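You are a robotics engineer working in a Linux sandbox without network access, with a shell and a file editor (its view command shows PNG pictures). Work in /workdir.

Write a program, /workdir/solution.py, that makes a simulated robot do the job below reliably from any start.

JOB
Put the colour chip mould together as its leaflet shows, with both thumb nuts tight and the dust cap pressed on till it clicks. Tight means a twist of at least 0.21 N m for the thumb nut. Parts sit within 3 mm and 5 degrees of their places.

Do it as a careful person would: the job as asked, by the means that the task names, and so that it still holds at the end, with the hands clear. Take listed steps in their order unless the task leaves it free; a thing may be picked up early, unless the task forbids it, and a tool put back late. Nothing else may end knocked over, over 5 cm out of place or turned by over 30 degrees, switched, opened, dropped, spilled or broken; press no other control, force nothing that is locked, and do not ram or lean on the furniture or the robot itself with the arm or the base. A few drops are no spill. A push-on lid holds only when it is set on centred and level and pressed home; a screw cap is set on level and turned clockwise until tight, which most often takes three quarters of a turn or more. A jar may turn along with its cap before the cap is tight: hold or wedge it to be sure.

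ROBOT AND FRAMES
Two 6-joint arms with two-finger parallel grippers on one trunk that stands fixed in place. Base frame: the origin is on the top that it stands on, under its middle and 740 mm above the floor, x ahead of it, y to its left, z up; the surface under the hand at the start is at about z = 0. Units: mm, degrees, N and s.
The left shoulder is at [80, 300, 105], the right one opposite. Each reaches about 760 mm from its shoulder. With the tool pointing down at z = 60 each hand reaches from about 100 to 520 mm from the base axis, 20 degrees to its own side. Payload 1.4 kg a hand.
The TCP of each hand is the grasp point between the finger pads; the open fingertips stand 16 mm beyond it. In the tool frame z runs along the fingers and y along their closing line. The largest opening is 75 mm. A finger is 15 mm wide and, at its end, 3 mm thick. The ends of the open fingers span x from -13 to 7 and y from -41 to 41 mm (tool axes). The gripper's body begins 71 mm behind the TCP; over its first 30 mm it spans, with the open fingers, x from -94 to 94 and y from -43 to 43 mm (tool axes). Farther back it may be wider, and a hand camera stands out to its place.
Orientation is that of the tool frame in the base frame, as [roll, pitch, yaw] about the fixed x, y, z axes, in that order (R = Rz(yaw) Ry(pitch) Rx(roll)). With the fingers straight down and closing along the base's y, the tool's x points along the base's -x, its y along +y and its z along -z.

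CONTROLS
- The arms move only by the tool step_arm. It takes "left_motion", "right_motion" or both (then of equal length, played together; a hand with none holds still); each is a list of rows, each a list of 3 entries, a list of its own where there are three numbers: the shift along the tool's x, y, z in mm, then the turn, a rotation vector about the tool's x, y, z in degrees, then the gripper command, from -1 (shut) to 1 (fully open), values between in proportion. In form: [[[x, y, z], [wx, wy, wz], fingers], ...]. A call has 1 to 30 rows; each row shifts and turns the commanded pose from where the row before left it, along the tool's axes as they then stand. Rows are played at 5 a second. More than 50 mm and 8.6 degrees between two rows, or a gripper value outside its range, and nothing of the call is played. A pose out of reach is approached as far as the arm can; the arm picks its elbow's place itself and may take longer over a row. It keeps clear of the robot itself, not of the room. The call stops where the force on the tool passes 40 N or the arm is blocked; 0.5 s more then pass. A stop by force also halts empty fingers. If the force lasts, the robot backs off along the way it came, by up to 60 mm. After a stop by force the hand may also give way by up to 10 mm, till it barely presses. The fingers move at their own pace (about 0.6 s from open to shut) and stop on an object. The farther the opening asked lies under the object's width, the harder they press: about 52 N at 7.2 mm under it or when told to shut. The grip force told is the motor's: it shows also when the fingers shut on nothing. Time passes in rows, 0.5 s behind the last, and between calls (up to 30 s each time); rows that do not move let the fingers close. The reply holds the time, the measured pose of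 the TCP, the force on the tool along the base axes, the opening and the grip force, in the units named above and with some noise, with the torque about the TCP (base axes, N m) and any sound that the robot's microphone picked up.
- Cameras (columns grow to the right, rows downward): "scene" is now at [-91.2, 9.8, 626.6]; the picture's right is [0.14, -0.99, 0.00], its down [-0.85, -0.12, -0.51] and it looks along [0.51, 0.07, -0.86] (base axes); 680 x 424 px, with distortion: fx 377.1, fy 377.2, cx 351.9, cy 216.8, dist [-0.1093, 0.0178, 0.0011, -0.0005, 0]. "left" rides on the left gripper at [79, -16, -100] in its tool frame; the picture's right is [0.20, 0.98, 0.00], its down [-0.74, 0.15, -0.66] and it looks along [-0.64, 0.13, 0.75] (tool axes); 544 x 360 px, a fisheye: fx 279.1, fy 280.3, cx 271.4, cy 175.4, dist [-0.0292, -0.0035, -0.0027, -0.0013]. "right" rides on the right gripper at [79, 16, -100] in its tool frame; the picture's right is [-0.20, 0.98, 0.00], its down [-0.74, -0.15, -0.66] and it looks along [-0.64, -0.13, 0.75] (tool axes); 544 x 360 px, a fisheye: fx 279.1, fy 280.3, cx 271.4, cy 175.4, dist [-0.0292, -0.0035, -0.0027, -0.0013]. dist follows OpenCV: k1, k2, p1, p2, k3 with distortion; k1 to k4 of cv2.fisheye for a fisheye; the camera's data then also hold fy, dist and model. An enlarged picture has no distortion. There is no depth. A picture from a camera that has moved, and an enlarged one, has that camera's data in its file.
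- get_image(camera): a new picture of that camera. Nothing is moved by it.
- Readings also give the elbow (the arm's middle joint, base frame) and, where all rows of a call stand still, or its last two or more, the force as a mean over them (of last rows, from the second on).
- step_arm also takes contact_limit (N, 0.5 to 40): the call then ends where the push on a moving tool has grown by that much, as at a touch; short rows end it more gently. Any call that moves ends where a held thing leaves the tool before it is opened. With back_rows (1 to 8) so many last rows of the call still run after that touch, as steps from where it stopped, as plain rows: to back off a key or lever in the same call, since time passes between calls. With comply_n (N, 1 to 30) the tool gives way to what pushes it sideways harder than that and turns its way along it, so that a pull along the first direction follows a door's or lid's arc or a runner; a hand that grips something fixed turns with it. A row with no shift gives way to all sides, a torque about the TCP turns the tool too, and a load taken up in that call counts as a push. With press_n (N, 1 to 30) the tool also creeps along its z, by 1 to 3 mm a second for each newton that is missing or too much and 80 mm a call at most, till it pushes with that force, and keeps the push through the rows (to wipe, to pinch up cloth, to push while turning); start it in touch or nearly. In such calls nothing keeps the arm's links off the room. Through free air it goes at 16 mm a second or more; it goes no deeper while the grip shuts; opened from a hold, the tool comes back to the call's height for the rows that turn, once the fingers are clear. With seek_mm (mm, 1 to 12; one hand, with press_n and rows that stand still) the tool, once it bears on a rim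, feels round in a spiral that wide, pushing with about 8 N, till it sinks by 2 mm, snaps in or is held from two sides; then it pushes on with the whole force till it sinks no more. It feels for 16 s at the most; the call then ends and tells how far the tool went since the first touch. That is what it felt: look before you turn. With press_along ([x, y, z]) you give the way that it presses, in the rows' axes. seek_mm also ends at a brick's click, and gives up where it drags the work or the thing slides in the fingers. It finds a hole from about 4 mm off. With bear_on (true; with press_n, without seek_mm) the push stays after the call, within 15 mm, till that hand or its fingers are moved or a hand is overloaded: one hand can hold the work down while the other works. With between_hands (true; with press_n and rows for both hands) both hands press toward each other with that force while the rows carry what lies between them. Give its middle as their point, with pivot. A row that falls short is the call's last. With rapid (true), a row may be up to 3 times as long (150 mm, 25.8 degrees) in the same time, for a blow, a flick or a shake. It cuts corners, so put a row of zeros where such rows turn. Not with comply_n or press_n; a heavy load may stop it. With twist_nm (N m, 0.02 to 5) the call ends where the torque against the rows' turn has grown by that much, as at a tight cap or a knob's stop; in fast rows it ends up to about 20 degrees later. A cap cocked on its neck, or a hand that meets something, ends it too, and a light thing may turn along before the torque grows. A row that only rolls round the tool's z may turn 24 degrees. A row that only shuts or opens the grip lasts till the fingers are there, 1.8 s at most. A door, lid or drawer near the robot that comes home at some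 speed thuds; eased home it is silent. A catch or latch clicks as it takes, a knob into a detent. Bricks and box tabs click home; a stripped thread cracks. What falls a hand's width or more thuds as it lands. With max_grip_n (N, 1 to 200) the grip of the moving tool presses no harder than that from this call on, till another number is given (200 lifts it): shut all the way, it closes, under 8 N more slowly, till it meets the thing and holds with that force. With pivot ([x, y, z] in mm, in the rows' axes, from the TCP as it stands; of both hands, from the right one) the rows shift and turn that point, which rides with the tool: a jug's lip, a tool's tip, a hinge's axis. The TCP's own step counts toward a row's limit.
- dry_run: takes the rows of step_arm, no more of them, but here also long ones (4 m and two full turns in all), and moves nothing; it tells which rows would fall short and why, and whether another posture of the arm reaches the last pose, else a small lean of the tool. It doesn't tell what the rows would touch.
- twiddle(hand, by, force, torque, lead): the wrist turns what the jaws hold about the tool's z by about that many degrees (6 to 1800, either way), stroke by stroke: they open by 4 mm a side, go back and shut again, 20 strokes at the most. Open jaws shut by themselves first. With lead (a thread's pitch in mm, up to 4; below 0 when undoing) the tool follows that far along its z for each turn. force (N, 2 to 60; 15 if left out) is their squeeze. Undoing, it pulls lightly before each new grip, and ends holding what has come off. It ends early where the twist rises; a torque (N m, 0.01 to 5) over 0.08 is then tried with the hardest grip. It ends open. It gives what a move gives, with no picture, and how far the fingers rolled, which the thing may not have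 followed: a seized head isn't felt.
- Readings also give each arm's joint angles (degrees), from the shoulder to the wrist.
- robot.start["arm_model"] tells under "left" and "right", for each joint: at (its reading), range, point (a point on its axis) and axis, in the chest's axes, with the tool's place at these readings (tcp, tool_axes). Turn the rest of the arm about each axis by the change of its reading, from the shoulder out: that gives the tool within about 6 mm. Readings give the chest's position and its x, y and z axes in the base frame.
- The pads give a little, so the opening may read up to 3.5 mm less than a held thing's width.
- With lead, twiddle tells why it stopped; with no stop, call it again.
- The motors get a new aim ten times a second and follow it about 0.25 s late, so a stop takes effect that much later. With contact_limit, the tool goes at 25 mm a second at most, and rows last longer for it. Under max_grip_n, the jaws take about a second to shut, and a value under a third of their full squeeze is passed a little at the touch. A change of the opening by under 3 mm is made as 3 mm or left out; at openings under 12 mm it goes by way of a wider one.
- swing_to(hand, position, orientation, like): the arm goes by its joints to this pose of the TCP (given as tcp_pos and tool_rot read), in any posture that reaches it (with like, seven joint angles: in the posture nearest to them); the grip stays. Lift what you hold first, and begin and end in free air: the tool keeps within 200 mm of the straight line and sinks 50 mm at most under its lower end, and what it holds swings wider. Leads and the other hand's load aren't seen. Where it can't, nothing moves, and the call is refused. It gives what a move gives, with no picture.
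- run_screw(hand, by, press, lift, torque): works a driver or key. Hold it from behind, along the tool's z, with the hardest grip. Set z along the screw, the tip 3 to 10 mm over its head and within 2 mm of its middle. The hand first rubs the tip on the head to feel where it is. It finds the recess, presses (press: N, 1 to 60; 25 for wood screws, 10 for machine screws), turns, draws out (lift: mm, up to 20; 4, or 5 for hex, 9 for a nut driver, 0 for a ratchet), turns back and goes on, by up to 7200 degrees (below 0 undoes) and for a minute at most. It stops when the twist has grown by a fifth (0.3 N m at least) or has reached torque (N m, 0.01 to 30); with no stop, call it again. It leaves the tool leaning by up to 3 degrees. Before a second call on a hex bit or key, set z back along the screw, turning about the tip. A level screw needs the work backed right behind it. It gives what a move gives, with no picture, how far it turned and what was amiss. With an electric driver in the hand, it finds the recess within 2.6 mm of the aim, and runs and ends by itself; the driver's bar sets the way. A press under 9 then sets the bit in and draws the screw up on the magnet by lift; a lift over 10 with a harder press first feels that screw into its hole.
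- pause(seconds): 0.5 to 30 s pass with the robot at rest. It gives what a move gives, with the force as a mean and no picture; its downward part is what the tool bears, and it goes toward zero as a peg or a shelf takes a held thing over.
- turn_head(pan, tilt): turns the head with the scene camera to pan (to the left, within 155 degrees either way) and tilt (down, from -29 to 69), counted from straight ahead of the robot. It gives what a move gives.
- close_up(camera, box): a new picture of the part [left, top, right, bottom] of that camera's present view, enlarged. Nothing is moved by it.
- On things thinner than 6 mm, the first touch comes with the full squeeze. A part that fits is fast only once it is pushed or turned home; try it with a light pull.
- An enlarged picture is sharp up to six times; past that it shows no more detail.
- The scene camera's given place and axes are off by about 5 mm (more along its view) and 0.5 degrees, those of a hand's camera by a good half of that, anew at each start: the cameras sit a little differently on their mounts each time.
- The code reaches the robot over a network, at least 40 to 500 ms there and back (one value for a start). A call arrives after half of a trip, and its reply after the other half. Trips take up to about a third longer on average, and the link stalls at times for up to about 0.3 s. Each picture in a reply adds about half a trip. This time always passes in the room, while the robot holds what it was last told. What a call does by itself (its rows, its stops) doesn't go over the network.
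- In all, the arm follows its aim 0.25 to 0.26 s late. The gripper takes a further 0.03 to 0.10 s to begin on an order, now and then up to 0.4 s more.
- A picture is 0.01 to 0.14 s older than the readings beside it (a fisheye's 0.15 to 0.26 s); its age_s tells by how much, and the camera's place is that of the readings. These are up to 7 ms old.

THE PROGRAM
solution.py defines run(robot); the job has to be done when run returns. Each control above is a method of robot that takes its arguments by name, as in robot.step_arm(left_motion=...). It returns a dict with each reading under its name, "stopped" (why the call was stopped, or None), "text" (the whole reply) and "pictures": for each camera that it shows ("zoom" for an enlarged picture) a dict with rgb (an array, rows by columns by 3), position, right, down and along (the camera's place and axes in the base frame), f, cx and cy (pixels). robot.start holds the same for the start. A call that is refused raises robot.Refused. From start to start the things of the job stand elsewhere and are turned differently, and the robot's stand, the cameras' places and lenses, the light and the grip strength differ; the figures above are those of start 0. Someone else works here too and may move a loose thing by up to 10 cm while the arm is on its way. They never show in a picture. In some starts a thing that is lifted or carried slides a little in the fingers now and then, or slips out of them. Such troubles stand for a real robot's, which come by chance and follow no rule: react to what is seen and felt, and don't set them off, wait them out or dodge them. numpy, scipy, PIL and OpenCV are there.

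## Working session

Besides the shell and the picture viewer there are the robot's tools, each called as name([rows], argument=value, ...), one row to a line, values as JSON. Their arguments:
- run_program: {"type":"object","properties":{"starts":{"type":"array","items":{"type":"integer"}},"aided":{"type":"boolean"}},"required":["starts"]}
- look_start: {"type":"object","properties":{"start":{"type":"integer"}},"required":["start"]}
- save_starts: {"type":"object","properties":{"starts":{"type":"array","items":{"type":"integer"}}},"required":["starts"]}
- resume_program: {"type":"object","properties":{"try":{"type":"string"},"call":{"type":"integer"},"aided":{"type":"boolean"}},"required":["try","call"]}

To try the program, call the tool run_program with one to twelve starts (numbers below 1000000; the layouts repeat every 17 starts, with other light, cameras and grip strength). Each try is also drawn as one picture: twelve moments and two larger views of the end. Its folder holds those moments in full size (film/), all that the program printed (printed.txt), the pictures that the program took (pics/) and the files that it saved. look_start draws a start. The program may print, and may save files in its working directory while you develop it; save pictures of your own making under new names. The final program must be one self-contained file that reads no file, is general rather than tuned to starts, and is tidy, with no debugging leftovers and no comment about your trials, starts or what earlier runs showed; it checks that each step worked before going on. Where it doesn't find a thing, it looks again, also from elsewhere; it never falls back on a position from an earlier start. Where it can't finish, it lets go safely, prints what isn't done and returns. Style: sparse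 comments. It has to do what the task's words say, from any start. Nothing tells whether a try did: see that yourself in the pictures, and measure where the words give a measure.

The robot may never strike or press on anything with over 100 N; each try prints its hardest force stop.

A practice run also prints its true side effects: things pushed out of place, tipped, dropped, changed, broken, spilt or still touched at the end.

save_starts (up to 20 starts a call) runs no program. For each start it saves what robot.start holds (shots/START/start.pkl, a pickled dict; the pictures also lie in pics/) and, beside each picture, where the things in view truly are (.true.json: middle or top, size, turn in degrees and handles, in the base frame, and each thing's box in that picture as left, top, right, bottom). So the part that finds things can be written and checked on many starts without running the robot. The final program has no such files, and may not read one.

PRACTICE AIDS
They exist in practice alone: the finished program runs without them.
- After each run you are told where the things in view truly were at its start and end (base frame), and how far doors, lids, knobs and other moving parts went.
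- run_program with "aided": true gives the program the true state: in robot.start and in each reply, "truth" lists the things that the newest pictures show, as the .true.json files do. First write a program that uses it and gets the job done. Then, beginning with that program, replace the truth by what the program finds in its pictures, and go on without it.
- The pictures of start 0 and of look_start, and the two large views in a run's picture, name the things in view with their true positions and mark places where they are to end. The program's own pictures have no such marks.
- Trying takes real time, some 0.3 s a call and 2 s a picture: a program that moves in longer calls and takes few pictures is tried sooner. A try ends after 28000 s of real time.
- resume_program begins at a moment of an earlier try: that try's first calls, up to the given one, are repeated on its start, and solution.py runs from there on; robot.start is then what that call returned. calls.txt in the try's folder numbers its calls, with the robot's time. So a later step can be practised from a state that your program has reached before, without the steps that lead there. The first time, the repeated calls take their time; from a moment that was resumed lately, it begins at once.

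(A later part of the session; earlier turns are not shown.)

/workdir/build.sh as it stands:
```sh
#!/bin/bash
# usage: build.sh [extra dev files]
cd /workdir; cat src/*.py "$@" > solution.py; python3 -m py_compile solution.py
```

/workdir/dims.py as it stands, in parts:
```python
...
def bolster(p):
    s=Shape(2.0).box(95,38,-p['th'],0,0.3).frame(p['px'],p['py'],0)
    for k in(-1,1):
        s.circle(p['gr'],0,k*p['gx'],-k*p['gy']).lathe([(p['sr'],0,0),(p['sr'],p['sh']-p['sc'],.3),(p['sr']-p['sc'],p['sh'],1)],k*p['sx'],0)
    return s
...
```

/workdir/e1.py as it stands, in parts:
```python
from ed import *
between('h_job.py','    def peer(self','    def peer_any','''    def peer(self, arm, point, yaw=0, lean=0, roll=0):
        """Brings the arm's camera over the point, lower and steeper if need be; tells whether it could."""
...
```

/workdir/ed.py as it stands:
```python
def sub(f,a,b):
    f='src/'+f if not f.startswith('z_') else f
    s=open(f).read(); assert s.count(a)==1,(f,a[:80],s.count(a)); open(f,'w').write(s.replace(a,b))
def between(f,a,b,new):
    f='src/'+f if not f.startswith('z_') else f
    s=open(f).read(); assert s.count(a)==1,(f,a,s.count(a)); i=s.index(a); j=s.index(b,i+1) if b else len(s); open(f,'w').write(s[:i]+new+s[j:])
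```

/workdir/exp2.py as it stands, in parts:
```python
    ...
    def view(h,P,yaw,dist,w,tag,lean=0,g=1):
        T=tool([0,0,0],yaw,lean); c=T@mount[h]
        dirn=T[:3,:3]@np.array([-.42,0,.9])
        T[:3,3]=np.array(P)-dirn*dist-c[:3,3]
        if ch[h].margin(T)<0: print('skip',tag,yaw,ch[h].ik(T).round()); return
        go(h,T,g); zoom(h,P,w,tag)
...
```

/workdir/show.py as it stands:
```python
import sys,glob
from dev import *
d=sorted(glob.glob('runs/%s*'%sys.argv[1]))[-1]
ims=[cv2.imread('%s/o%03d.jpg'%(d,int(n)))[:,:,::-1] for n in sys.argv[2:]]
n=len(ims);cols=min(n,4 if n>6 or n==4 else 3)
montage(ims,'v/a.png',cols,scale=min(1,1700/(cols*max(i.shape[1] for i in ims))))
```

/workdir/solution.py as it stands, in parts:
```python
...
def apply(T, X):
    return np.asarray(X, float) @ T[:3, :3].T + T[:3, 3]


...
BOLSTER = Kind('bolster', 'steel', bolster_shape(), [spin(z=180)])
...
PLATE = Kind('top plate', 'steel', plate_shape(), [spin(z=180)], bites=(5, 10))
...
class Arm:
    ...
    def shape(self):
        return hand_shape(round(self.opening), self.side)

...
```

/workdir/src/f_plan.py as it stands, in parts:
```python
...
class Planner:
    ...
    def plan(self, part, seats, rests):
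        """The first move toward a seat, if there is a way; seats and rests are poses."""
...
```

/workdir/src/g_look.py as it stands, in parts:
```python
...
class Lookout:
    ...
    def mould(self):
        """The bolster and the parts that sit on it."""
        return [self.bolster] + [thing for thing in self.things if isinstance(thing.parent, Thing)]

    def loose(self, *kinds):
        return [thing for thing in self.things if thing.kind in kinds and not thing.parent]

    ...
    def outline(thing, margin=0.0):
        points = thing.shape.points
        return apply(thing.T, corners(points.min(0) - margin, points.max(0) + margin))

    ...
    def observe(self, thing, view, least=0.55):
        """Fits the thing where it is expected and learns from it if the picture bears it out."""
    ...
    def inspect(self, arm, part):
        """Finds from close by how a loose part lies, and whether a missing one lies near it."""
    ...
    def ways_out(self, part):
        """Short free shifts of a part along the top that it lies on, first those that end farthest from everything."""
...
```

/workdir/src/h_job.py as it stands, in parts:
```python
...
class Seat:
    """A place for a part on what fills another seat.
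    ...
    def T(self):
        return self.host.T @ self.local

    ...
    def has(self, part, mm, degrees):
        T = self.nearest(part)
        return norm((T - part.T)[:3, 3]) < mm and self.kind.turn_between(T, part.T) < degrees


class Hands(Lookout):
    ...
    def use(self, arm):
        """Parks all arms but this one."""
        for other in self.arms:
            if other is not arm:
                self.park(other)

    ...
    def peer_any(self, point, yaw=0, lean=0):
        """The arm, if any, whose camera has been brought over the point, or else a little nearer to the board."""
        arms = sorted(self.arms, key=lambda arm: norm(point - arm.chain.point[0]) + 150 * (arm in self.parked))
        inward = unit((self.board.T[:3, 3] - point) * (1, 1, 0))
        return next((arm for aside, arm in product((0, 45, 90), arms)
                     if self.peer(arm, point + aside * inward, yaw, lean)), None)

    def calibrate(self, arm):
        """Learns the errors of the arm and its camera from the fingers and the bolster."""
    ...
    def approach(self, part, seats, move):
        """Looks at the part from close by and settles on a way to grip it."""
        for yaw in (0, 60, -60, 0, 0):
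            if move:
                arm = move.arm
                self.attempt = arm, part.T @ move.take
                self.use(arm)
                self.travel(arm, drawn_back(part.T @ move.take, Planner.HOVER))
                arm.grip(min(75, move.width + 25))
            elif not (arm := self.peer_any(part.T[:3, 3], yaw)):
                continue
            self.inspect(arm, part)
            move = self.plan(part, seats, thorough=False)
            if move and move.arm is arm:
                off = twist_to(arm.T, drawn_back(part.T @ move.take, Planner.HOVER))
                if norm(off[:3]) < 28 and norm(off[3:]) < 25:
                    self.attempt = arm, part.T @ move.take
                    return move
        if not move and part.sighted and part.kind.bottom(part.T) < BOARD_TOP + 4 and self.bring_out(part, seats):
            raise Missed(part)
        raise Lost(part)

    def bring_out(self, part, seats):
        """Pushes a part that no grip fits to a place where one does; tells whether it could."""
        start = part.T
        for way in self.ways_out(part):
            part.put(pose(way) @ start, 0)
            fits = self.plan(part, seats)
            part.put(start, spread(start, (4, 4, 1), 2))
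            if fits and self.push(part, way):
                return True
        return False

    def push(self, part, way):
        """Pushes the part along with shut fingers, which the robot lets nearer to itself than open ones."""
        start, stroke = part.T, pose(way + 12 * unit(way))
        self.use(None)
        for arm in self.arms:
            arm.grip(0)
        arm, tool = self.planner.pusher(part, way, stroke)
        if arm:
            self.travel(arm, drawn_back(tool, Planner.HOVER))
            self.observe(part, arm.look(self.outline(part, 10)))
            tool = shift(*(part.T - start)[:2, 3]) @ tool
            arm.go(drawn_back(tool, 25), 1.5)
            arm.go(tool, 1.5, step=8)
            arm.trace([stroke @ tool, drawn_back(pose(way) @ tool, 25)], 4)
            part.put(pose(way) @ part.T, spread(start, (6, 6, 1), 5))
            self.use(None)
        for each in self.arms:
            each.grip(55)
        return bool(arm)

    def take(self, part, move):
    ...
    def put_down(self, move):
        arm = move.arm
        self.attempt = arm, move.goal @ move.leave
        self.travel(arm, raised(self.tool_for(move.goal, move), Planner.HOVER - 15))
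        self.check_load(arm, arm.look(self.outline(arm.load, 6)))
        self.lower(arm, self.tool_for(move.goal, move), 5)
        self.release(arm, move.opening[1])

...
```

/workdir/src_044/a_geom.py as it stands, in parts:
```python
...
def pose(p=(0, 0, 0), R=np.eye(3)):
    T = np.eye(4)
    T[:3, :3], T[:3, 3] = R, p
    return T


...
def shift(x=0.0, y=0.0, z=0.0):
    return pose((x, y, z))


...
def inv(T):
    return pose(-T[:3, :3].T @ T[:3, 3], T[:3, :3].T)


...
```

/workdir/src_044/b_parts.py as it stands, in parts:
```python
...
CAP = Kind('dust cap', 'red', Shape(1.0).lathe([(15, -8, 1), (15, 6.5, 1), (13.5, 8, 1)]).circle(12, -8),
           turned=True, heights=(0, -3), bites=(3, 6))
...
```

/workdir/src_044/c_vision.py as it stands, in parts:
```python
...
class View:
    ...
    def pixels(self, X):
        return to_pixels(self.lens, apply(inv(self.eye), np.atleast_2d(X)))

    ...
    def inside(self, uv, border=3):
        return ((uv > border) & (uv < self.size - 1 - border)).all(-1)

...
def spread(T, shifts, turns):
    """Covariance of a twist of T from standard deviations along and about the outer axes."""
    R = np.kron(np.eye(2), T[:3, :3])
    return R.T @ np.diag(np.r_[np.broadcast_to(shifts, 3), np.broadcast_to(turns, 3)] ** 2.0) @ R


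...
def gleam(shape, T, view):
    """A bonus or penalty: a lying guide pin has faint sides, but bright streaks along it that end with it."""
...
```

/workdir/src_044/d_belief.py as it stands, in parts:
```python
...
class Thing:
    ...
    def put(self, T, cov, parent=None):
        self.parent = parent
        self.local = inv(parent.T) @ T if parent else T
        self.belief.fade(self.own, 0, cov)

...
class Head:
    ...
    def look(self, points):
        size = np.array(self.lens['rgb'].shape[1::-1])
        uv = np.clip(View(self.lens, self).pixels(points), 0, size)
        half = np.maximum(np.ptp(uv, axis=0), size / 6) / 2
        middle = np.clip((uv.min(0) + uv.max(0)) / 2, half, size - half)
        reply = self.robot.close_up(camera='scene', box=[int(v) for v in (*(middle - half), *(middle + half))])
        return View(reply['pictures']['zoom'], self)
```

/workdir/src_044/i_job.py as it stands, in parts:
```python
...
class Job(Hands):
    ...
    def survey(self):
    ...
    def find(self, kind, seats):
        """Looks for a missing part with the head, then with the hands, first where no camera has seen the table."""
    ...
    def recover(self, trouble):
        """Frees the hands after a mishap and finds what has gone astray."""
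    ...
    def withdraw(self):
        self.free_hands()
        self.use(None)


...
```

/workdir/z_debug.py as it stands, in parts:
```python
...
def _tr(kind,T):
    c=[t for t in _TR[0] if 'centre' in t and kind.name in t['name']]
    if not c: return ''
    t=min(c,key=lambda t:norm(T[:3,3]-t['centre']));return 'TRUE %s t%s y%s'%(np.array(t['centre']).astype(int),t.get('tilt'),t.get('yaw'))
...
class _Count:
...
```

run_program(starts=[258], aided=true)

```text
start 258: the program ran to its end; ended at 190 s after 132 calls; force stops 0; side effects: none; picture: runs/057_start258/film.png
truly, at the start (base frame, mm): mould bolster middle [146.0, 131.0, 40.0], turned -87.0 degrees; cavity insert middle [256.0, 157.0, 21.0], turned 105.0 degrees; guide pin middle [447.0, 168.0, 29.0], turned 105.0 degrees; core pin middle [448.0, 246.0, 23.0], turned -121.0 degrees; cavity insert middle [154.0, 288.0, 19.0], turned -31.0 degrees; guide pin middle [451.0, 139.0, 29.0], turned -62.0 degrees; core pin middle [486.0, -138.0, 12.0], turned -46.0 degrees; runner block middle [335.0, 312.0, 21.0], turned -177.0 degrees; top plate middle [390.0, -5.0, 23.0], turned -90.0 degrees; sprue bush middle [384.0, -264.0, 25.0], turned -136.0 degrees; locating ring middle [321.0, -260.0, 14.0], turned -174.0 degrees; dust cap middle [157.0, -280.0, 13.0], turned 10.0 degrees; thumb nut middle [461.0, -230.0, 17.0], turned 57.0 degrees; thumb nut middle [231.0, -268.0, 17.0], turned -32.0 degrees; orange t-shirt middle [353.0, 464.0, 32.0], its own corners (two of the hem, then the upper outer ends) [[393.0, 417.0, 2.0], [353.0, 481.0, 1.0], [372.0, 575.0, 7.0], [422.0, 495.0, 13.0]], the middle of its top edge [374.0, 584.0, 4.0], 19% lying open; folded orange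 t-shirt middle [281.0, -428.0, 31.0], turned -89.0 degrees
truly, at the end (base frame, mm): mould bolster middle [146.0, 131.0, 40.0], turned -87.0 degrees; cavity insert middle [256.0, 157.0, 21.0], turned 105.0 degrees; guide pin middle [447.0, 168.0, 29.0], turned 105.0 degrees; core pin middle [448.0, 246.0, 23.0], turned -121.0 degrees; cavity insert middle [153.0, 288.0, 19.0], turned -31.0 degrees; guide pin middle [451.0, 139.0, 29.0], turned -62.0 degrees; core pin middle [486.0, -138.0, 12.0], turned -46.0 degrees; runner block middle [335.0, 312.0, 21.0], turned -177.0 degrees; top plate middle [390.0, -5.0, 23.0], turned -90.0 degrees; sprue bush middle [384.0, -264.0, 25.0], turned -136.0 degrees; locating ring middle [321.0, -260.0, 14.0], turned -174.0 degrees; dust cap middle [158.0, -279.0, 14.0], turned 11.0 degrees; thumb nut middle [461.0, -230.0, 17.0], turned 57.0 degrees; thumb nut middle [231.0, -268.0, 17.0], turned -32.0 degrees; folded orange t-shirt middle [281.0, -428.0, 31.0], turned -89.0 degrees; orange t-shirt middle [353.0, 464.0, 32.0], its own corners (two of the hem, then the upper outer ends) [[393.0, 417.0, 2.0], [353.0, 481.0, 1.0], [372.0, 575.0, 7.0], [422.0, 495.0, 13.0]], the middle of its top edge [374.0, 584.0, 4.0], 19% lying open
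TRUE [ 157 -280   13] t24 y10.0
TAKEN [ 181.4 -276.9   48.2]
```

```bash
cd /workdir; cat > z_exp.py <<'E'


def run(robot):
    robot=_Count(robot);J=Job(robot)
    J.survey()
    J.calibrate(J.arms[1])
    def true(p):
        J.use(None);a=J.peer_any(p.T[:3,3]);a and a.look(J.outline(p,60))
        return _tr(p.kind,p.T)
    def forced(p,goal):
        J.inspect(J.peer_any(p.T[:3,3]),p)
        a=_tr(p.kind,p.T)
        way=np.array([*goal,0])-p.T[:3,3]*(1,1,0);ok=J.push(p,way)
        print(p.kind.name,a,'way',way.round(),ok,true(p))
    def natural(seats,put):
        for i in range(5):
            try:
                if not J.loose(CAP): J.find(CAP,[])
                cap=J.loose(CAP)[0]
                move=J.approach(cap,seats,J.plan(cap,seats));J.take(cap,move);print('TAKEN',cap.T[:3,3]);J.put_down(move)
                if move.seat==0: return cap
            except Failed as t:
                print('trouble',repr(t),true(cap));J.recover(t)
    seats=[Seat(CAP,J.base,inv(J.bolster.T)@shift(128,-215,8),6)]
    for goal in ((122,-300),(118,-335)):
        cap=natural(seats,True)
        if not cap: break
        forced(cap,(goal[0]+2,-270));forced(cap,goal)
    else: natural(seats,True)
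    J.withdraw()
E
./build.sh z_debug.py z_exp.py
```

```text
(no output)
```

run_program(starts=[258], aided=true)

```text
start 258: the program ran to its end; ended at 1547 s after 1515 calls; force stops 0; side effects: none; picture: runs/058_start258/film.png
truly, at the start (base frame, mm): mould bolster middle [146.0, 131.0, 40.0], turned -87.0 degrees; cavity insert middle [256.0, 157.0, 21.0], turned 105.0 degrees; guide pin middle [447.0, 168.0, 29.0], turned 105.0 degrees; core pin middle [448.0, 246.0, 23.0], turned -121.0 degrees; cavity insert middle [154.0, 288.0, 19.0], turned -31.0 degrees; guide pin middle [451.0, 139.0, 29.0], turned -62.0 degrees; core pin middle [486.0, -138.0, 12.0], turned -46.0 degrees; runner block middle [335.0, 312.0, 21.0], turned -177.0 degrees; top plate middle [390.0, -5.0, 23.0], turned -90.0 degrees; sprue bush middle [384.0, -264.0, 25.0], turned -136.0 degrees; locating ring middle [321.0, -260.0, 14.0], turned -174.0 degrees; dust cap middle [157.0, -280.0, 13.0], turned 10.0 degrees; thumb nut middle [461.0, -230.0, 17.0], turned 57.0 degrees; thumb nut middle [231.0, -268.0, 17.0], turned -32.0 degrees; orange t-shirt middle [353.0, 464.0, 32.0], its own corners (two of the hem, then the upper outer ends) [[393.0, 417.0, 2.0], [353.0, 481.0, 1.0], [372.0, 575.0, 7.0], [422.0, 495.0, 13.0]], the middle of its top edge [374.0, 584.0, 4.0], 19% lying open; folded orange t-shirt middle [281.0, -428.0, 31.0], turned -89.0 degrees
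truly, at the end (base frame, mm): mould bolster middle [146.0, 131.0, 40.0], turned -87.0 degrees; cavity insert middle [256.0, 157.0, 21.0], turned 105.0 degrees; guide pin middle [447.0, 168.0, 29.0], turned 105.0 degrees; core pin middle [448.0, 246.0, 23.0], turned -121.0 degrees; cavity insert middle [153.0, 288.0, 19.0], turned -31.0 degrees; guide pin middle [451.0, 139.0, 29.0], turned -62.0 degrees; core pin middle [486.0, -138.0, 12.0], turned -46.0 degrees; runner block middle [335.0, 312.0, 21.0], turned -177.0 degrees; top plate middle [390.0, -5.0, 23.0], turned -90.0 degrees; sprue bush middle [384.0, -264.0, 25.0], turned -136.0 degrees; locating ring middle [321.0, -260.0, 14.0], turned -174.0 degrees; dust cap middle [110.0, -336.0, 8.0], turned -26.0 degrees; thumb nut middle [461.0, -230.0, 17.0], turned 57.0 degrees; thumb nut middle [231.0, -268.0, 17.0], turned -32.0 degrees; folded orange t-shirt middle [281.0, -428.0, 31.0], turned -89.0 degrees; orange t-shirt middle [353.0, 464.0, 32.0], its own corners (two of the hem, then the upper outer ends) [[393.0, 417.0, 2.0], [353.0, 481.0, 1.0], [372.0, 575.0, 7.0], [422.0, 495.0, 13.0]], the middle of its top edge [374.0, 584.0, 4.0], 19% lying open
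TAKEN [ 182.1 -276.5   47.9]
TAKEN [218.3 -43.8  56.9]
dust cap TRUE [ 121 -215    8] t0 y25.0 way [ -4. -57.   0.] True TRUE [ 115 -268    8] t0 y25.0
dust cap TRUE [ 115 -268    8] t0 y25.0 way [  2. -34.   0.] True TRUE [ 110 -293    8] t0 y16.0
trouble Missed('the dust cap is not where it was') TRUE [ 110 -218    8] t0 y26.0
TAKEN [ 123.6 -212.    49.1]
dust cap TRUE [ 122 -218    8] t0 y27.0 way [ -8. -55.   0.] True TRUE [ 116 -271    8] t0 y27.0
dust cap TRUE [ 116 -271    8] t0 y27.0 way [ -4. -66.   0.] True TRUE [ 110 -336    8] t0 y-26.0
trouble Lost('the dust cap is not where it was') TRUE [ 110 -336    8] t0 y-26.0
trouble Lost('the dust cap is not where it was') TRUE [ 110 -336    8] t0 y-26.0
trouble Lost('the dust cap is not where it was') TRUE [ 110 -336    8] t0 y-26.0
trouble Lost('the dust cap is not where it was') TRUE [ 110 -336    8] t0 y-26.0
trouble Lost('the dust cap is not where it was') TRUE [ 110 -336    8] t0 y-26.0
```

```bash
cd /workdir; python3 - <<'E'
from ed import *
between('h_job.py','    def bring_out(self, part, seats):','    def push(self, part, way):','''    def bring_out(self, part, seats):
        """Pushes a part that no grip fits, if possible to a place where one does; tells whether it could."""
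        def gripless(way):
            part.put(pose(way) @ start, 0)
            move = self.plan(part, seats)
            part.put(start, spread(start, (4, 4, 1), 2))
            return move is None

        start = part.T
        return any(self.push(part, way) for way in sorted(self.ways_out(part), key=gripless))

''')
sub('z_exp.py','for goal in ((122,-300),(118,-335)):','for goal in ((118,-335),):')
sub('z_exp.py','for i in range(5):','for i in range(4):')
E
./build.sh z_debug.py z_exp.py
```

```text
(no output)
```

run_program(starts=[258], aided=true)

```text
start 258: the program ran to its end; ended at 861 s after 948 calls; force stops 0; side effects: none; picture: runs/059_start258/film.png
truly, at the start (base frame, mm): mould bolster middle [146.0, 131.0, 40.0], turned -87.0 degrees; cavity insert middle [256.0, 157.0, 21.0], turned 105.0 degrees; guide pin middle [447.0, 168.0, 29.0], turned 105.0 degrees; core pin middle [448.0, 246.0, 23.0], turned -121.0 degrees; cavity insert middle [154.0, 288.0, 19.0], turned -31.0 degrees; guide pin middle [451.0, 139.0, 29.0], turned -62.0 degrees; core pin middle [486.0, -138.0, 12.0], turned -46.0 degrees; runner block middle [335.0, 312.0, 21.0], turned -177.0 degrees; top plate middle [390.0, -5.0, 23.0], turned -90.0 degrees; sprue bush middle [384.0, -264.0, 25.0], turned -136.0 degrees; locating ring middle [321.0, -260.0, 14.0], turned -174.0 degrees; dust cap middle [157.0, -280.0, 13.0], turned 10.0 degrees; thumb nut middle [461.0, -230.0, 17.0], turned 57.0 degrees; thumb nut middle [231.0, -268.0, 17.0], turned -32.0 degrees; orange t-shirt middle [353.0, 464.0, 32.0], its own corners (two of the hem, then the upper outer ends) [[393.0, 417.0, 2.0], [353.0, 481.0, 1.0], [372.0, 575.0, 7.0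], [422.0, 495.0, 13.0]], the middle of its top edge [374.0, 584.0, 4.0], 19% lying open; folded orange t-shirt middle [281.0, -428.0, 31.0], turned -89.0 degrees
truly, at the end (base frame, mm): mould bolster middle [146.0, 131.0, 40.0], turned -87.0 degrees; cavity insert middle [256.0, 157.0, 21.0], turned 105.0 degrees; guide pin middle [447.0, 168.0, 29.0], turned 105.0 degrees; core pin middle [448.0, 246.0, 23.0], turned -121.0 degrees; cavity insert middle [153.0, 288.0, 19.0], turned -31.0 degrees; guide pin middle [451.0, 139.0, 29.0], turned -62.0 degrees; core pin middle [486.0, -138.0, 12.0], turned -46.0 degrees; runner block middle [335.0, 312.0, 21.0], turned -177.0 degrees; top plate middle [390.0, -5.0, 23.0], turned -90.0 degrees; sprue bush middle [384.0, -264.0, 25.0], turned -136.0 degrees; locating ring middle [321.0, -260.0, 14.0], turned -174.0 degrees; dust cap middle [110.0, -336.0, 8.0], turned -5.0 degrees; thumb nut middle [461.0, -230.0, 17.0], turned 57.0 degrees; thumb nut middle [231.0, -268.0, 17.0], turned -32.0 degrees; folded orange t-shirt middle [281.0, -428.0, 31.0], turned -89.0 degrees; orange t-shirt middle [353.0, 464.0, 32.0], its own corners (two of the hem, then the upper outer ends) [[393.0, 417.0, 2.0], [353.0, 481.0, 1.0], [372.0, 575.0, 7.0], [422.0, 495.0, 13.0]], the middle of its top edge [374.0, 584.0, 4.0], 19% lying open
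TAKEN [ 184.8 -279.2   48. ]
TAKEN [221.  -45.   56.4]
dust cap TRUE [ 119 -215    8] t0 y13.0 way [ -9. -58.   0.] True TRUE [ 112 -268    8] t0 y15.0
dust cap TRUE [ 112 -268    8] t0 y15.0 way [ -3. -68.   0.] True TRUE [ 110 -336    8] t0 y-5.0
trouble Lost('the dust cap is not where it was') TRUE [ 110 -336    8] t0 y-5.0
trouble Lost('the dust cap is not where it was') TRUE [ 110 -336    8] t0 y-5.0
trouble Lost('the dust cap is not where it was') TRUE [ 110 -336    8] t0 y-5.0
trouble Lost('the dust cap is not where it was') TRUE [ 110 -336    8] t0 y-5.0
```

```bash
cd /workdir; grep -v "fingers\|bolster\|^ *[0-9]* scan\|grip " runs/059_start258/log.txt | tail -42 | cut -c1-170
```

```text
  490 plan NONE dust cap [ 122.4 -334.     7.9] [ 0.  0. 10.]
  510 plan NONE dust cap [ 122.4 -334.     7.9] [ 0.  0. 10.]
  520   o56 kit board score 0.63 seen 31 sur 0 d [ 2.1 -0.   0.3] [-0.1 -0.1  0.1] at [321.9  21.5   0.3] 
  520   o57 dust cap score 0.93 seen 177 sur 1 d [0.3 1.  0.2] [0.1 0.  0. ] at [ 122.7 -333.     8.1] TRUE [ 110 -336    8] t0 y-5.0
  520   o58 polish dust cap 0.93 [ 122.7 -333.     8.1] axis [ 0. -0. 10.] TRUE [ 110 -336    8] t0 y-5.0
  520   o59 dust cap score 0.94 seen 179 sur 0 d [-0.   0.3  0.1] [0.1 0.1 0. ] at [ 122.7 -333.     8.1] TRUE [ 110 -336    8] t0 y-5.0
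  534 plan NONE dust cap [ 122.8 -333.3    8. ] [ 0. -0. 10.]
  554 plan NONE dust cap [ 122.8 -333.3    8. ] [ 0. -0. 10.]
  564   o60 kit board score 0.83 seen 55 sur 0 d [-1.5 -0.4 -0. ] [-0.1 -0.   0.1] at [318.4  21.1  -0. ] TRUE [315  15  12] t0 y-90.0
  564   o61 dust cap score 0.29 seen 195 sur 15 d [ -9.1 -11.1   5.7] [ 0.6  1.2 -0.3] at [ 113.7 -344.4   13.7] 
  564   o62 polish dust cap 0.47 [ 101.7 -300.1   13.2] axis [ 8.3  5.5 -0. ] 
  584 TROUBLE the dust cap is not where it was call 566 in ['natural', 'approach', 'inspect']
  610   o63 polish dust cap 0.84 [ 122.4 -335.9    5.6] axis [-0.  0. 10.] TRUE [ 110 -336    8] t0 y-5.0
  610   o64 dust cap score 0.85 seen 181 sur 1 d [ 0.  -4.  -2.2] [-0. -0. -0.] at [ 122.4 -335.5    5.8] TRUE [ 110 -336    8] t0 y-5.0
  620 plan NONE dust cap [ 122.2 -333.7    7.9] [-0.  0. 10.]
  639 plan NONE dust cap [ 122.2 -333.7    7.9] [-0.  0. 10.]
  649   o65 kit board score 0.52 seen 53 sur 14 d [  4.4 -20.6   2.4] [-0.6 -0.1 -0. ] at [323.4   0.8   2.4] 
  649   o66 dust cap score 0.94 seen 176 sur 1 d [0.2 0.8 0.5] [0.2 0.1 0. ] at [ 122.4 -332.8    8.5] TRUE [ 110 -336    8] t0 y-5.0
  649   o67 polish dust cap 0.94 [ 122.4 -332.8    8.5] axis [ 0. -0. 10.] TRUE [ 110 -336    8] t0 y-5.0
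  649   o68 dust cap score 0.94 seen 177 sur 0 d [-0.1  0.9  0.5] [0.1 0.  0. ] at [ 122.4 -332.8    8.5] TRUE [ 110 -336    8] t0 y-5.0
  662 plan NONE dust cap [ 122.5 -333.6    8. ] [ 0. -0. 10.]
  682 plan NONE dust cap [ 122.5 -333.6    8. ] [ 0. -0. 10.]
  691   o69 kit board score 0.95 seen 49 sur 2 d [5.7 1.1 0.7] [-0.2 -0.1  0.2] at [324.6  22.4   0.7] TRUE [315  15  12] t0 y-90.0
  692   o70 dust cap score 0.22 seen 200 sur 0 d [-0.3  0.8  0.8] [ 0.4 -1.1 -0. ] at [ 121.9 -332.8    8.8] 
  692   o71 polish dust cap 0.32 [ 102.4 -301.8   13.9] axis [ 8.2  5.7 -0.3] 
  711 TROUBLE the dust cap is not where it was call 756 in ['natural', 'approach', 'inspect']
  731   o72 polish dust cap 0.79 [ 117.6 -334.5    5.5] axis [-0.1 -0.1 10. ] TRUE [ 110 -336    8] t0 y-5.0
  731   o73 dust cap score 0.79 seen 232 sur 1 d [-0.2  0.8 -2.4] [ 0.2 -0.2 -0. ] at [ 117.6 -334.6    5.6] TRUE [ 110 -336    8] t0 y-5.0
  740 plan NONE dust cap [ 117.3 -335.3    7.9] [-0. -0. 10.]
  753 plan NONE dust cap [ 117.3 -335.3    7.9] [-0. -0. 10.]
  761   o74 kit board score 0.48 seen 23 sur 10 d [  1.2 -17.8   2.4] [-0.5 -0.1 -0.3] at [325.1   4.5   2.4] 
  761   o75 dust cap score 0.93 seen 173 sur 2 d [ 5.1  2.3 -0.5] [0.1 0.2 0.1] at [ 122.4 -333.     7.4] TRUE [ 110 -336    8] t0 y-5.0
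  761   o76 polish dust cap 0.93 [ 122.4 -332.9    7.4] axis [ 0. -0. 10.] TRUE [ 110 -336    8] t0 y-5.0
  762   o77 dust cap score 0.93 seen 173 sur 0 d [ 0.1 -1.2 -0.6] [0.1 0.1 0. ] at [ 122.4 -333.     7.4] TRUE [ 110 -336    8] t0 y-5.0
  771 plan NONE dust cap [ 122.4 -332.4    8. ] [ 0. -0. 10.]
  790 plan NONE dust cap [ 122.4 -332.4    8. ] [ 0. -0. 10.]
  799   o78 kit board score 0.94 seen 49 sur 0 d [ 1.1 -0.4  0.2] [-0.1 -0.   0.1] at [325.1  21.9   0.2] TRUE [315  15  12] t0 y-90.0
  800   o79 dust cap score 0.23 seen 203 sur 1 d [ 0.6 -0.9 -1. ] [-1.1  0.7  0. ] at [ 122.9 -333.2    7. ] 
  800   o80 polish dust cap 0.47 [  98.5 -295.9   13.9] axis [8.4 5.5 0. ] 
  820 TROUBLE the dust cap is not where it was call 939 in ['natural', 'approach', 'inspect']
  821 STATE learning the errors of the left arm 941
  821 END learning the errors of the left arm cpu 152 clock 843.9 calls 941
```

```bash
cd /workdir; python3 show.py 059 59 61 70 79; for r in runs/04[0-4]_start*; do n=$(grep -c "plan NONE" $r/log.txt 2>/dev/null); [ "${n:-0}" -gt 0 ] && echo $r $n $(grep "plan NONE" $r/log.txt | head -3 | cut -c1-60 | tr '\n' ';'); done
```

```text
runs/040_start182 4 1111 plan NONE guide pin [162.4 255. 11.8] [-2.1 8.5 4.; 1140 plan NONE guide pin [162.4 255. 11.8] [-2.1 8.5 4.; 1228 plan NONE guide pin [162.5 255.6 11.8] [-2.1 8.5 4.;
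runs/040_start184 5 881 plan NONE core pin [ 30. -33.7 25.8] [-9.7 0.3 2.6; 940 plan NONE core pin [ 30. -33.7 25.8] [-9.7 0.3 2.6; 1068 plan NONE core pin [ 30.5 -33.8 25.8] [-9.7 0.3 2.6;
runs/041_start187 2 710 plan NONE core pin [507. 70. 6.4] [-0.9 -9.9 1. ; 766 plan NONE core pin [507.3 69.8 6.4] [-0.9 -9.9 1. ;
runs/041_start198 2 761 plan NONE thumb nut [ 463. -230.4 8.8] [-0.1 0.1 ; 815 plan NONE thumb nut [ 462.9 -230.6 8.8] [-0.1 0.1 ;
runs/043_start207 2 657 plan NONE cavity insert [142.7 293.8 19.2] [-2.4 -0. ; 3571 plan NONE sprue bush [ 160.7 -387.4 14. ] [-8.6 1.3;
runs/044_start221 2 770 plan NONE core pin [504.3 70.7 4.9] [-0. 10. 0.]; 828 plan NONE core pin [504.7 70.4 4.9] [-0. 10. 0.];
runs/044_start235 7 693 plan NONE core pin [ 162.7 -286.4 13.3] [-0.1 10. ; 715 plan NONE core pin [ 162.7 -286.4 13.3] [-0.1 10. ; 785 plan NONE core pin [ 163. -286.3 13.3] [-0.1 10. ;
runs/044_start241 1 721 plan NONE cavity insert [160.5 287.5 19.2] [-2.5 -0. ;
```

View /workdir/v/a.png

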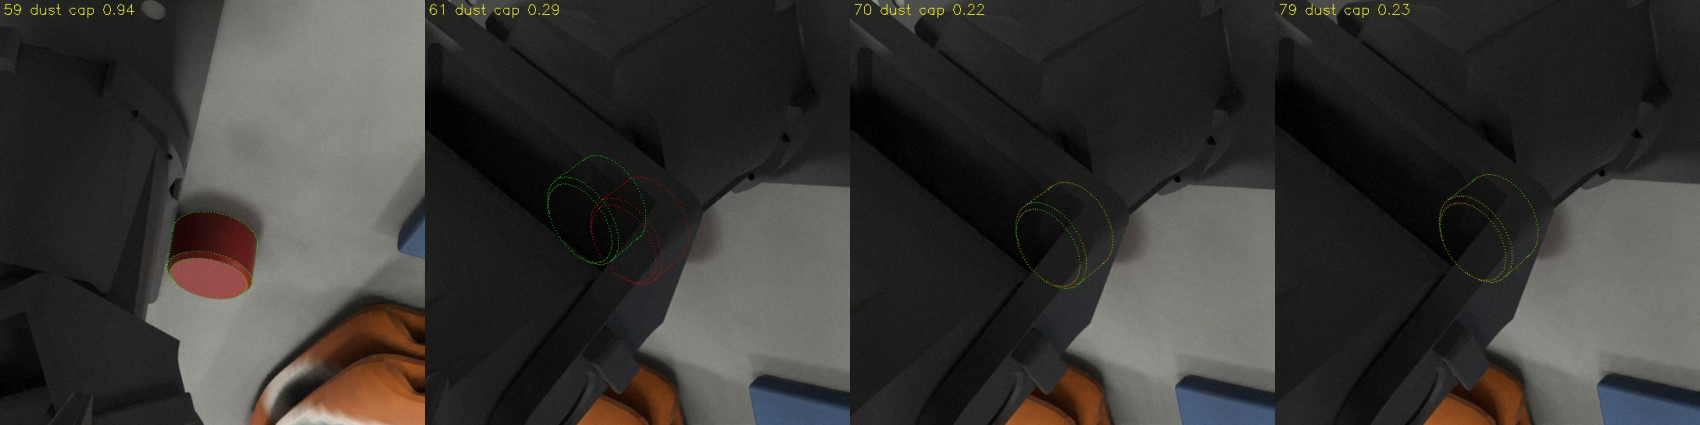

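```bash
cd /workdir; python3 - <<'E'
from ed import *
sub('h_job.py','''            self.inspect(arm, part)
            move = self.plan(part, seats, thorough=False)
''','''            try:
                self.inspect(arm, part)
            except Lost:
                if yaw and part.sighted and not move:   # from this side the arm itself may hide it
                    continue
                raise
            move = self.plan(part, seats, thorough=False)
''')
E
./build.sh z_debug.py z_exp.py
```

```text
(no output)
```

run_program(starts=[258], aided=true)

```text
start 258: the program ran to its end; ended at 1224 s after 2622 calls; force stops 0; side effects: none; picture: runs/060_start258/film.png
truly, at the start (base frame, mm): mould bolster middle [146.0, 131.0, 40.0], turned -87.0 degrees; cavity insert middle [256.0, 157.0, 21.0], turned 105.0 degrees; guide pin middle [447.0, 168.0, 29.0], turned 105.0 degrees; core pin middle [448.0, 246.0, 23.0], turned -121.0 degrees; cavity insert middle [154.0, 288.0, 19.0], turned -31.0 degrees; guide pin middle [451.0, 139.0, 29.0], turned -62.0 degrees; core pin middle [486.0, -138.0, 12.0], turned -46.0 degrees; runner block middle [335.0, 312.0, 21.0], turned -177.0 degrees; top plate middle [390.0, -5.0, 23.0], turned -90.0 degrees; sprue bush middle [384.0, -264.0, 25.0], turned -136.0 degrees; locating ring middle [321.0, -260.0, 14.0], turned -174.0 degrees; dust cap middle [157.0, -280.0, 13.0], turned 10.0 degrees; thumb nut middle [461.0, -230.0, 17.0], turned 57.0 degrees; thumb nut middle [231.0, -268.0, 17.0], turned -32.0 degrees; orange t-shirt middle [353.0, 464.0, 32.0], its own corners (two of the hem, then the upper outer ends) [[393.0, 417.0, 2.0], [353.0, 481.0, 1.0], [372.0, 575.0,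 7.0], [422.0, 495.0, 13.0]], the middle of its top edge [374.0, 584.0, 4.0], 19% lying open; folded orange t-shirt middle [281.0, -428.0, 31.0], turned -89.0 degrees
truly, at the end (base frame, mm): mould bolster middle [146.0, 131.0, 40.0], turned -87.0 degrees; cavity insert middle [256.0, 157.0, 21.0], turned 105.0 degrees; guide pin middle [447.0, 168.0, 29.0], turned 105.0 degrees; core pin middle [448.0, 246.0, 23.0], turned -121.0 degrees; cavity insert middle [153.0, 288.0, 19.0], turned -31.0 degrees; guide pin middle [451.0, 139.0, 29.0], turned -62.0 degrees; core pin middle [486.0, -138.0, 12.0], turned -46.0 degrees; runner block middle [335.0, 312.0, 21.0], turned -177.0 degrees; top plate middle [390.0, -5.0, 23.0], turned -90.0 degrees; sprue bush middle [384.0, -264.0, 25.0], turned -136.0 degrees; locating ring middle [321.0, -260.0, 14.0], turned -174.0 degrees; dust cap middle [120.0, -221.0, 8.0], turned 91.0 degrees; thumb nut middle [461.0, -230.0, 17.0], turned 57.0 degrees; thumb nut middle [231.0, -268.0, 17.0], turned -32.0 degrees; folded orange t-shirt middle [285.0, -430.0, 31.0], turned -85.0 degrees; orange t-shirt middle [353.0, 464.0, 32.0], its own corners (two of the hem, then the upper outer ends) [[393.0, 417.0, 2.0], [353.0, 481.0, 1.0], [372.0, 575.0, 7.0], [422.0, 495.0, 13.0]], the middle of its top edge [374.0, 584.0, 4.0], 19% lying open
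TAKEN [ 181.1 -276.7   50.3]
TAKEN [216.  -46.5  57.4]
dust cap TRUE [ 122 -214    8] t0 y34.0 way [ -8. -58.   0.] True TRUE [ 114 -267    8] t0 y25.0
dust cap TRUE [ 114 -267    8] t0 y25.0 way [ -1. -69.   0.] True TRUE [ 110 -334    8] t0 y-27.0
trouble Missed('the dust cap is not where it was') TRUE [ 110 -365    8] t0 y-42.0
trouble Missed('the dust cap is not where it was') TRUE [ 108 -433    8] t0 y-39.0
TAKEN [ 114.4 -424.8   50.2]
```

```bash
cd /workdir; ./build.sh; awk 'length>122{print FILENAME": "FNR": "length}' src/*.py; python3 -m pyflakes solution.py 2>&1 | head; grep -n "#" solution.py | grep -v "# ----" | cut -c1-170; sed -n 1,22p solution.py; grep -n "open(\|pickle\|truth" solution.py; diff <(cat src_044/*.py) solution.py; rm -rf src_061; cp -r src src_061; cp solution.py sol_061.py
```

```text
src/c_vision.py: 248: 123
src/g_look.py: 207: 128
src/i_job.py: 168: 124
python3.13: No module named pyflakes
216:LEAFLET_FOOT = 180.0   # from the board's middle
217:PAD = np.array([-1.0, 0.0, 16.0])   # middle of the fingertips' end, in the tool's frame
231:        self.pallor = 0.25 / self.radius * (len(bites) > 1)   # how much smaller than its model it may look
725:        for draw in draws * 0.8 if kind is FINGERS else ():   # one finger may fit while the other doesn't
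1039:        self.spurned = []   # arms and tool poses that have led to trouble
1242:        self.misled = defaultdict(list)   # by kind: where one was lost, and how likely it had been a phantom
1661:                if yaw and part.sighted and not move:   # from this side the arm itself may hide it
1823:                return inside and height < 4.5   # it may be the fingers that bear
1834:        if seat.kind is BUSH:   # it may be a tight fit
1869:                if seat.aside:   # slides it against the pocket's end
1918:    TRAVEL = 2120   # degrees from the stud's end to just short of the plate
2008:            except Failed:   # the fingers have jumped over the knurl
"""Assembles the colour chip mould with two arms, guided by edge models of its parts.

Poses are 4 x 4 matrices in mm; angles are degrees. A twist is (shift, turn) in a pose's own axes.
"""
from collections import Counter, defaultdict
from functools import lru_cache
from itertools import product

import cv2
import numpy as np
from scipy.spatial import ConvexHull
from scipy.spatial.transform import Rotation

norm = np.linalg.norm
UP = np.array([0.0, 0.0, 1.0])


class Failed(Exception):
    """A step did not work."""


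# ---------------------------------------------------------------- geometry
1167a1168,1184
>     def pusher(self, part, way, stroke):
>         """The best arm, if any, and its pose with the fingertips behind a part that is to go this way."""
>         points, ahead = apply(part.T, part.shape.points) - part.T[:3, 3], unit(way)
>         tip = part.T[:3, 3] + ((points @ ahead).min() - 15) * ahead + min(0, points[:, 2].min() + 8) * UP
>         tips = np.array([pose(tip + aside * np.cross(UP, ahead)) @ spin(z=heading) @ spin(y=180 - lean) @ spin(z=roll)
>                          for aside, heading, lean, roll
>                          in product((0, -6, 6), range(0, 360, 20), (10, 25, 40), range(0, 360, 30))])
>         tools, options = tips @ pose(-PAD), []
>         for arm in self.arms:
>             costs = self.rough_costs(arm, tools, 0) + self.rough_costs(arm, stroke @ tools, 0)
>             costs += norm(tips[:, :3, 3] - tip, axis=1) / 2
>             options += [(costs[i] + self.room_cost(arm, tools[i], 0, None)[0]
>                          + self.room_cost(arm, stroke @ tools[i], 0, part)[0], arm, tools[i])
>                         for i in np.flatnonzero(np.isfinite(costs))]
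>         return next(((arm, tool) for cost, arm, tool in sorted(options, key=lambda option: option[0])[:120]
>                      if np.isfinite(cost) and self.allowed(arm, tool, stroke @ tool)), (None, None))
> 
1500a1518,1528
>     def ways_out(self, part):
>         """Short free shifts of a part along the top that it lies on, first those that end farthest from everything."""
>         foot = np.array([*part.T[:2, 3], part.kind.bottom(part.T) + 2])
>         ways = np.r_[ring(0, 0, 0, 35, 12), ring(0, 0, 0, 70, 12)]
>         points = (foot + np.linspace(0.3 * ways, ways, 5)).reshape(-1, 3)
>         free = np.min([solid.distance(apply(inv(thing.T), points)).reshape(5, -1)
>                        for thing in self.things if thing is not part
>                        for solid in thing.shape.solids if apply(thing.T, solid.points)[:, 2].max() > foot[2]], 0)
>         return [ways[i] for i in np.argsort(-free[-1]) if free[:, i].min() > part.kind.half[0] - 3
>                 and self.floor(foot + ways[i] + part.kind.radius * unit(ways[i]), part) > foot[2] - 6]
> 
1577c1605
<         """The arm whose camera has been brought over the point, if any."""
---
>         """The arm, if any, whose camera has been brought over the point, or else a little nearer to the board."""
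1579c1607,1609
<         return next((arm for arm in arms if self.peer(arm, point, yaw, lean)), None)
---
>         inward = unit((self.board.T[:3, 3] - point) * (1, 1, 0))
>         return next((arm for aside, arm in product((0, 45, 90), arms)
>                      if self.peer(arm, point + aside * inward, yaw, lean)), None)
1628c1658,1663
<             self.inspect(arm, part)
---
>             try:
>                 self.inspect(arm, part)
>             except Lost:
>                 if yaw and part.sighted and not move:   # from this side the arm itself may hide it
>                     continue
>                 raise
1634a1670,1671
>         if not move and part.sighted and part.kind.bottom(part.T) < BOARD_TOP + 4 and self.bring_out(part, seats):
>             raise Missed(part)
1635a1673,1703
> 
>     def bring_out(self, part, seats):
>         """Pushes a part that no grip fits, if possible to a place where one does; tells whether it could."""
>         def gripless(way):
>             part.put(pose(way) @ start, 0)
>             move = self.plan(part, seats)
>             part.put(start, spread(start, (4, 4, 1), 2))
>             return move is None
> 
>         start = part.T
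>         return any(self.push(part, way) for way in sorted(self.ways_out(part), key=gripless))
> 
>     def push(self, part, way):
>         """Pushes the part along with shut fingers, which the robot lets nearer to itself than open ones."""
>         start, stroke = part.T, pose(way + 12 * unit(way))
>         self.use(None)
>         for arm in self.arms:
>             arm.grip(0)
>         arm, tool = self.planner.pusher(part, way, stroke)
>         if arm:
>             self.travel(arm, drawn_back(tool, Planner.HOVER))
>             self.observe(part, arm.look(self.outline(part, 10)))
>             tool = shift(*(part.T - start)[:2, 3]) @ tool
>             arm.go(drawn_back(tool, 25), 1.5)
>             arm.go(tool, 1.5, step=8)
>             arm.trace([stroke @ tool, drawn_back(pose(way) @ tool, 25)], 4)
>             part.put(pose(way) @ part.T, spread(start, (6, 6, 1), 5))
>             self.use(None)
>         for each in self.arms:
>             each.grip(55)
>         return bool(arm)
```

```bash
cd /workdir; sed -n 244,250p src/c_vision.py; awk 'length>120{print FILENAME": "FNR": "length": "$0}' src/*.py
```

```text
        score += w * maps[b, v:v + 2 * n + 1, u:u + 2 * n + 1]
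    peaks = np.argwhere(score >= cv2.dilate(score, np.ones((5, 5))))
    hits = [(score[v, u], pose(view.eye[:3, :3] @ np.array([u - n, v - n, 0]) * shrink / scale) @ T)
            for v, u in peaks[np.argsort(-score[tuple(peaks.T)])[:12]]]
    return sorted((((score + gleam(shape, T, view)) * length ** 0.5, T) for score, T in hits), key=lambda hit: -hit[0])[:2]


src/c_vision.py: 248: 123:     return sorted((((score + gleam(shape, T, view)) * length ** 0.5, T) for score, T in hits), key=lambda hit: -hit[0])[:2]
src/g_look.py: 207: 128:             return fit.seen and view.inside(view.pixels(apply(fit.T, shape.points))).mean() > (0.6 if kind.radius > 50 else 0.9)
src/h_job.py: 261: 121:             if any([self.observe(thing, view, least) for thing in self.mould()[::-1] if thing.kind in (PLATE, BOLSTER)]):
src/i_job.py: 168: 124:             doubtful = [seat for seat in doubtful if not (self.observe(seat.part, view, 0.5) and seat.has(seat.part, 3, 5))]
```

```bash
cd /workdir; python3 - <<'E'
from ed import *
sub('c_vision.py','''    return sorted((((score + gleam(shape, T, view)) * length ** 0.5, T) for score, T in hits), key=lambda hit: -hit[0])[:2]
''','''    hits = [((score + gleam(shape, T, view)) * length ** 0.5, T) for score, T in hits]
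    return sorted(hits, key=lambda hit: -hit[0])[:2]
''')
sub('g_look.py','''            return fit.seen and view.inside(view.pixels(apply(fit.T, shape.points))).mean() > (0.6 if kind.radius > 50 else 0.9)
''','''            least = 0.6 if kind.radius > 50 else 0.9
            return fit.seen and view.inside(view.pixels(apply(fit.T, shape.points))).mean() > least
''')
sub('h_job.py','''            if any([self.observe(thing, view, least) for thing in self.mould()[::-1] if thing.kind in (PLATE, BOLSTER)]):
''','''            marks = [thing for thing in self.mould()[::-1] if thing.kind in (PLATE, BOLSTER)]
            if any([self.observe(thing, view, least) for thing in marks]):
''')
sub('i_job.py','''            doubtful = [seat for seat in doubtful if not (self.observe(seat.part, view, 0.5) and seat.has(seat.part, 3, 5))]
''','''            doubtful = [seat for seat in doubtful
                        if not (self.observe(seat.part, view, 0.5) and seat.has(seat.part, 3, 5))]
''')
E
./build.sh; rm -rf src_061; cp -r src src_061; cp solution.py sol_061.py; wc -l solution.py; tail -16 solution.py
```

```text
2283 solution.py
        self.free_hands()
        self.use(None)


def run(robot):
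    job = Job(robot)
    try:
        job.build()
        print('The mould is together, its nuts are tight and the cap has clicked.')
    except Failed as trouble:
        print('Not done:', trouble)
    for _ in range(3):
        try:
            return job.withdraw()
        except Exception as trouble:
            print('The hands are not parked:', trouble)
```

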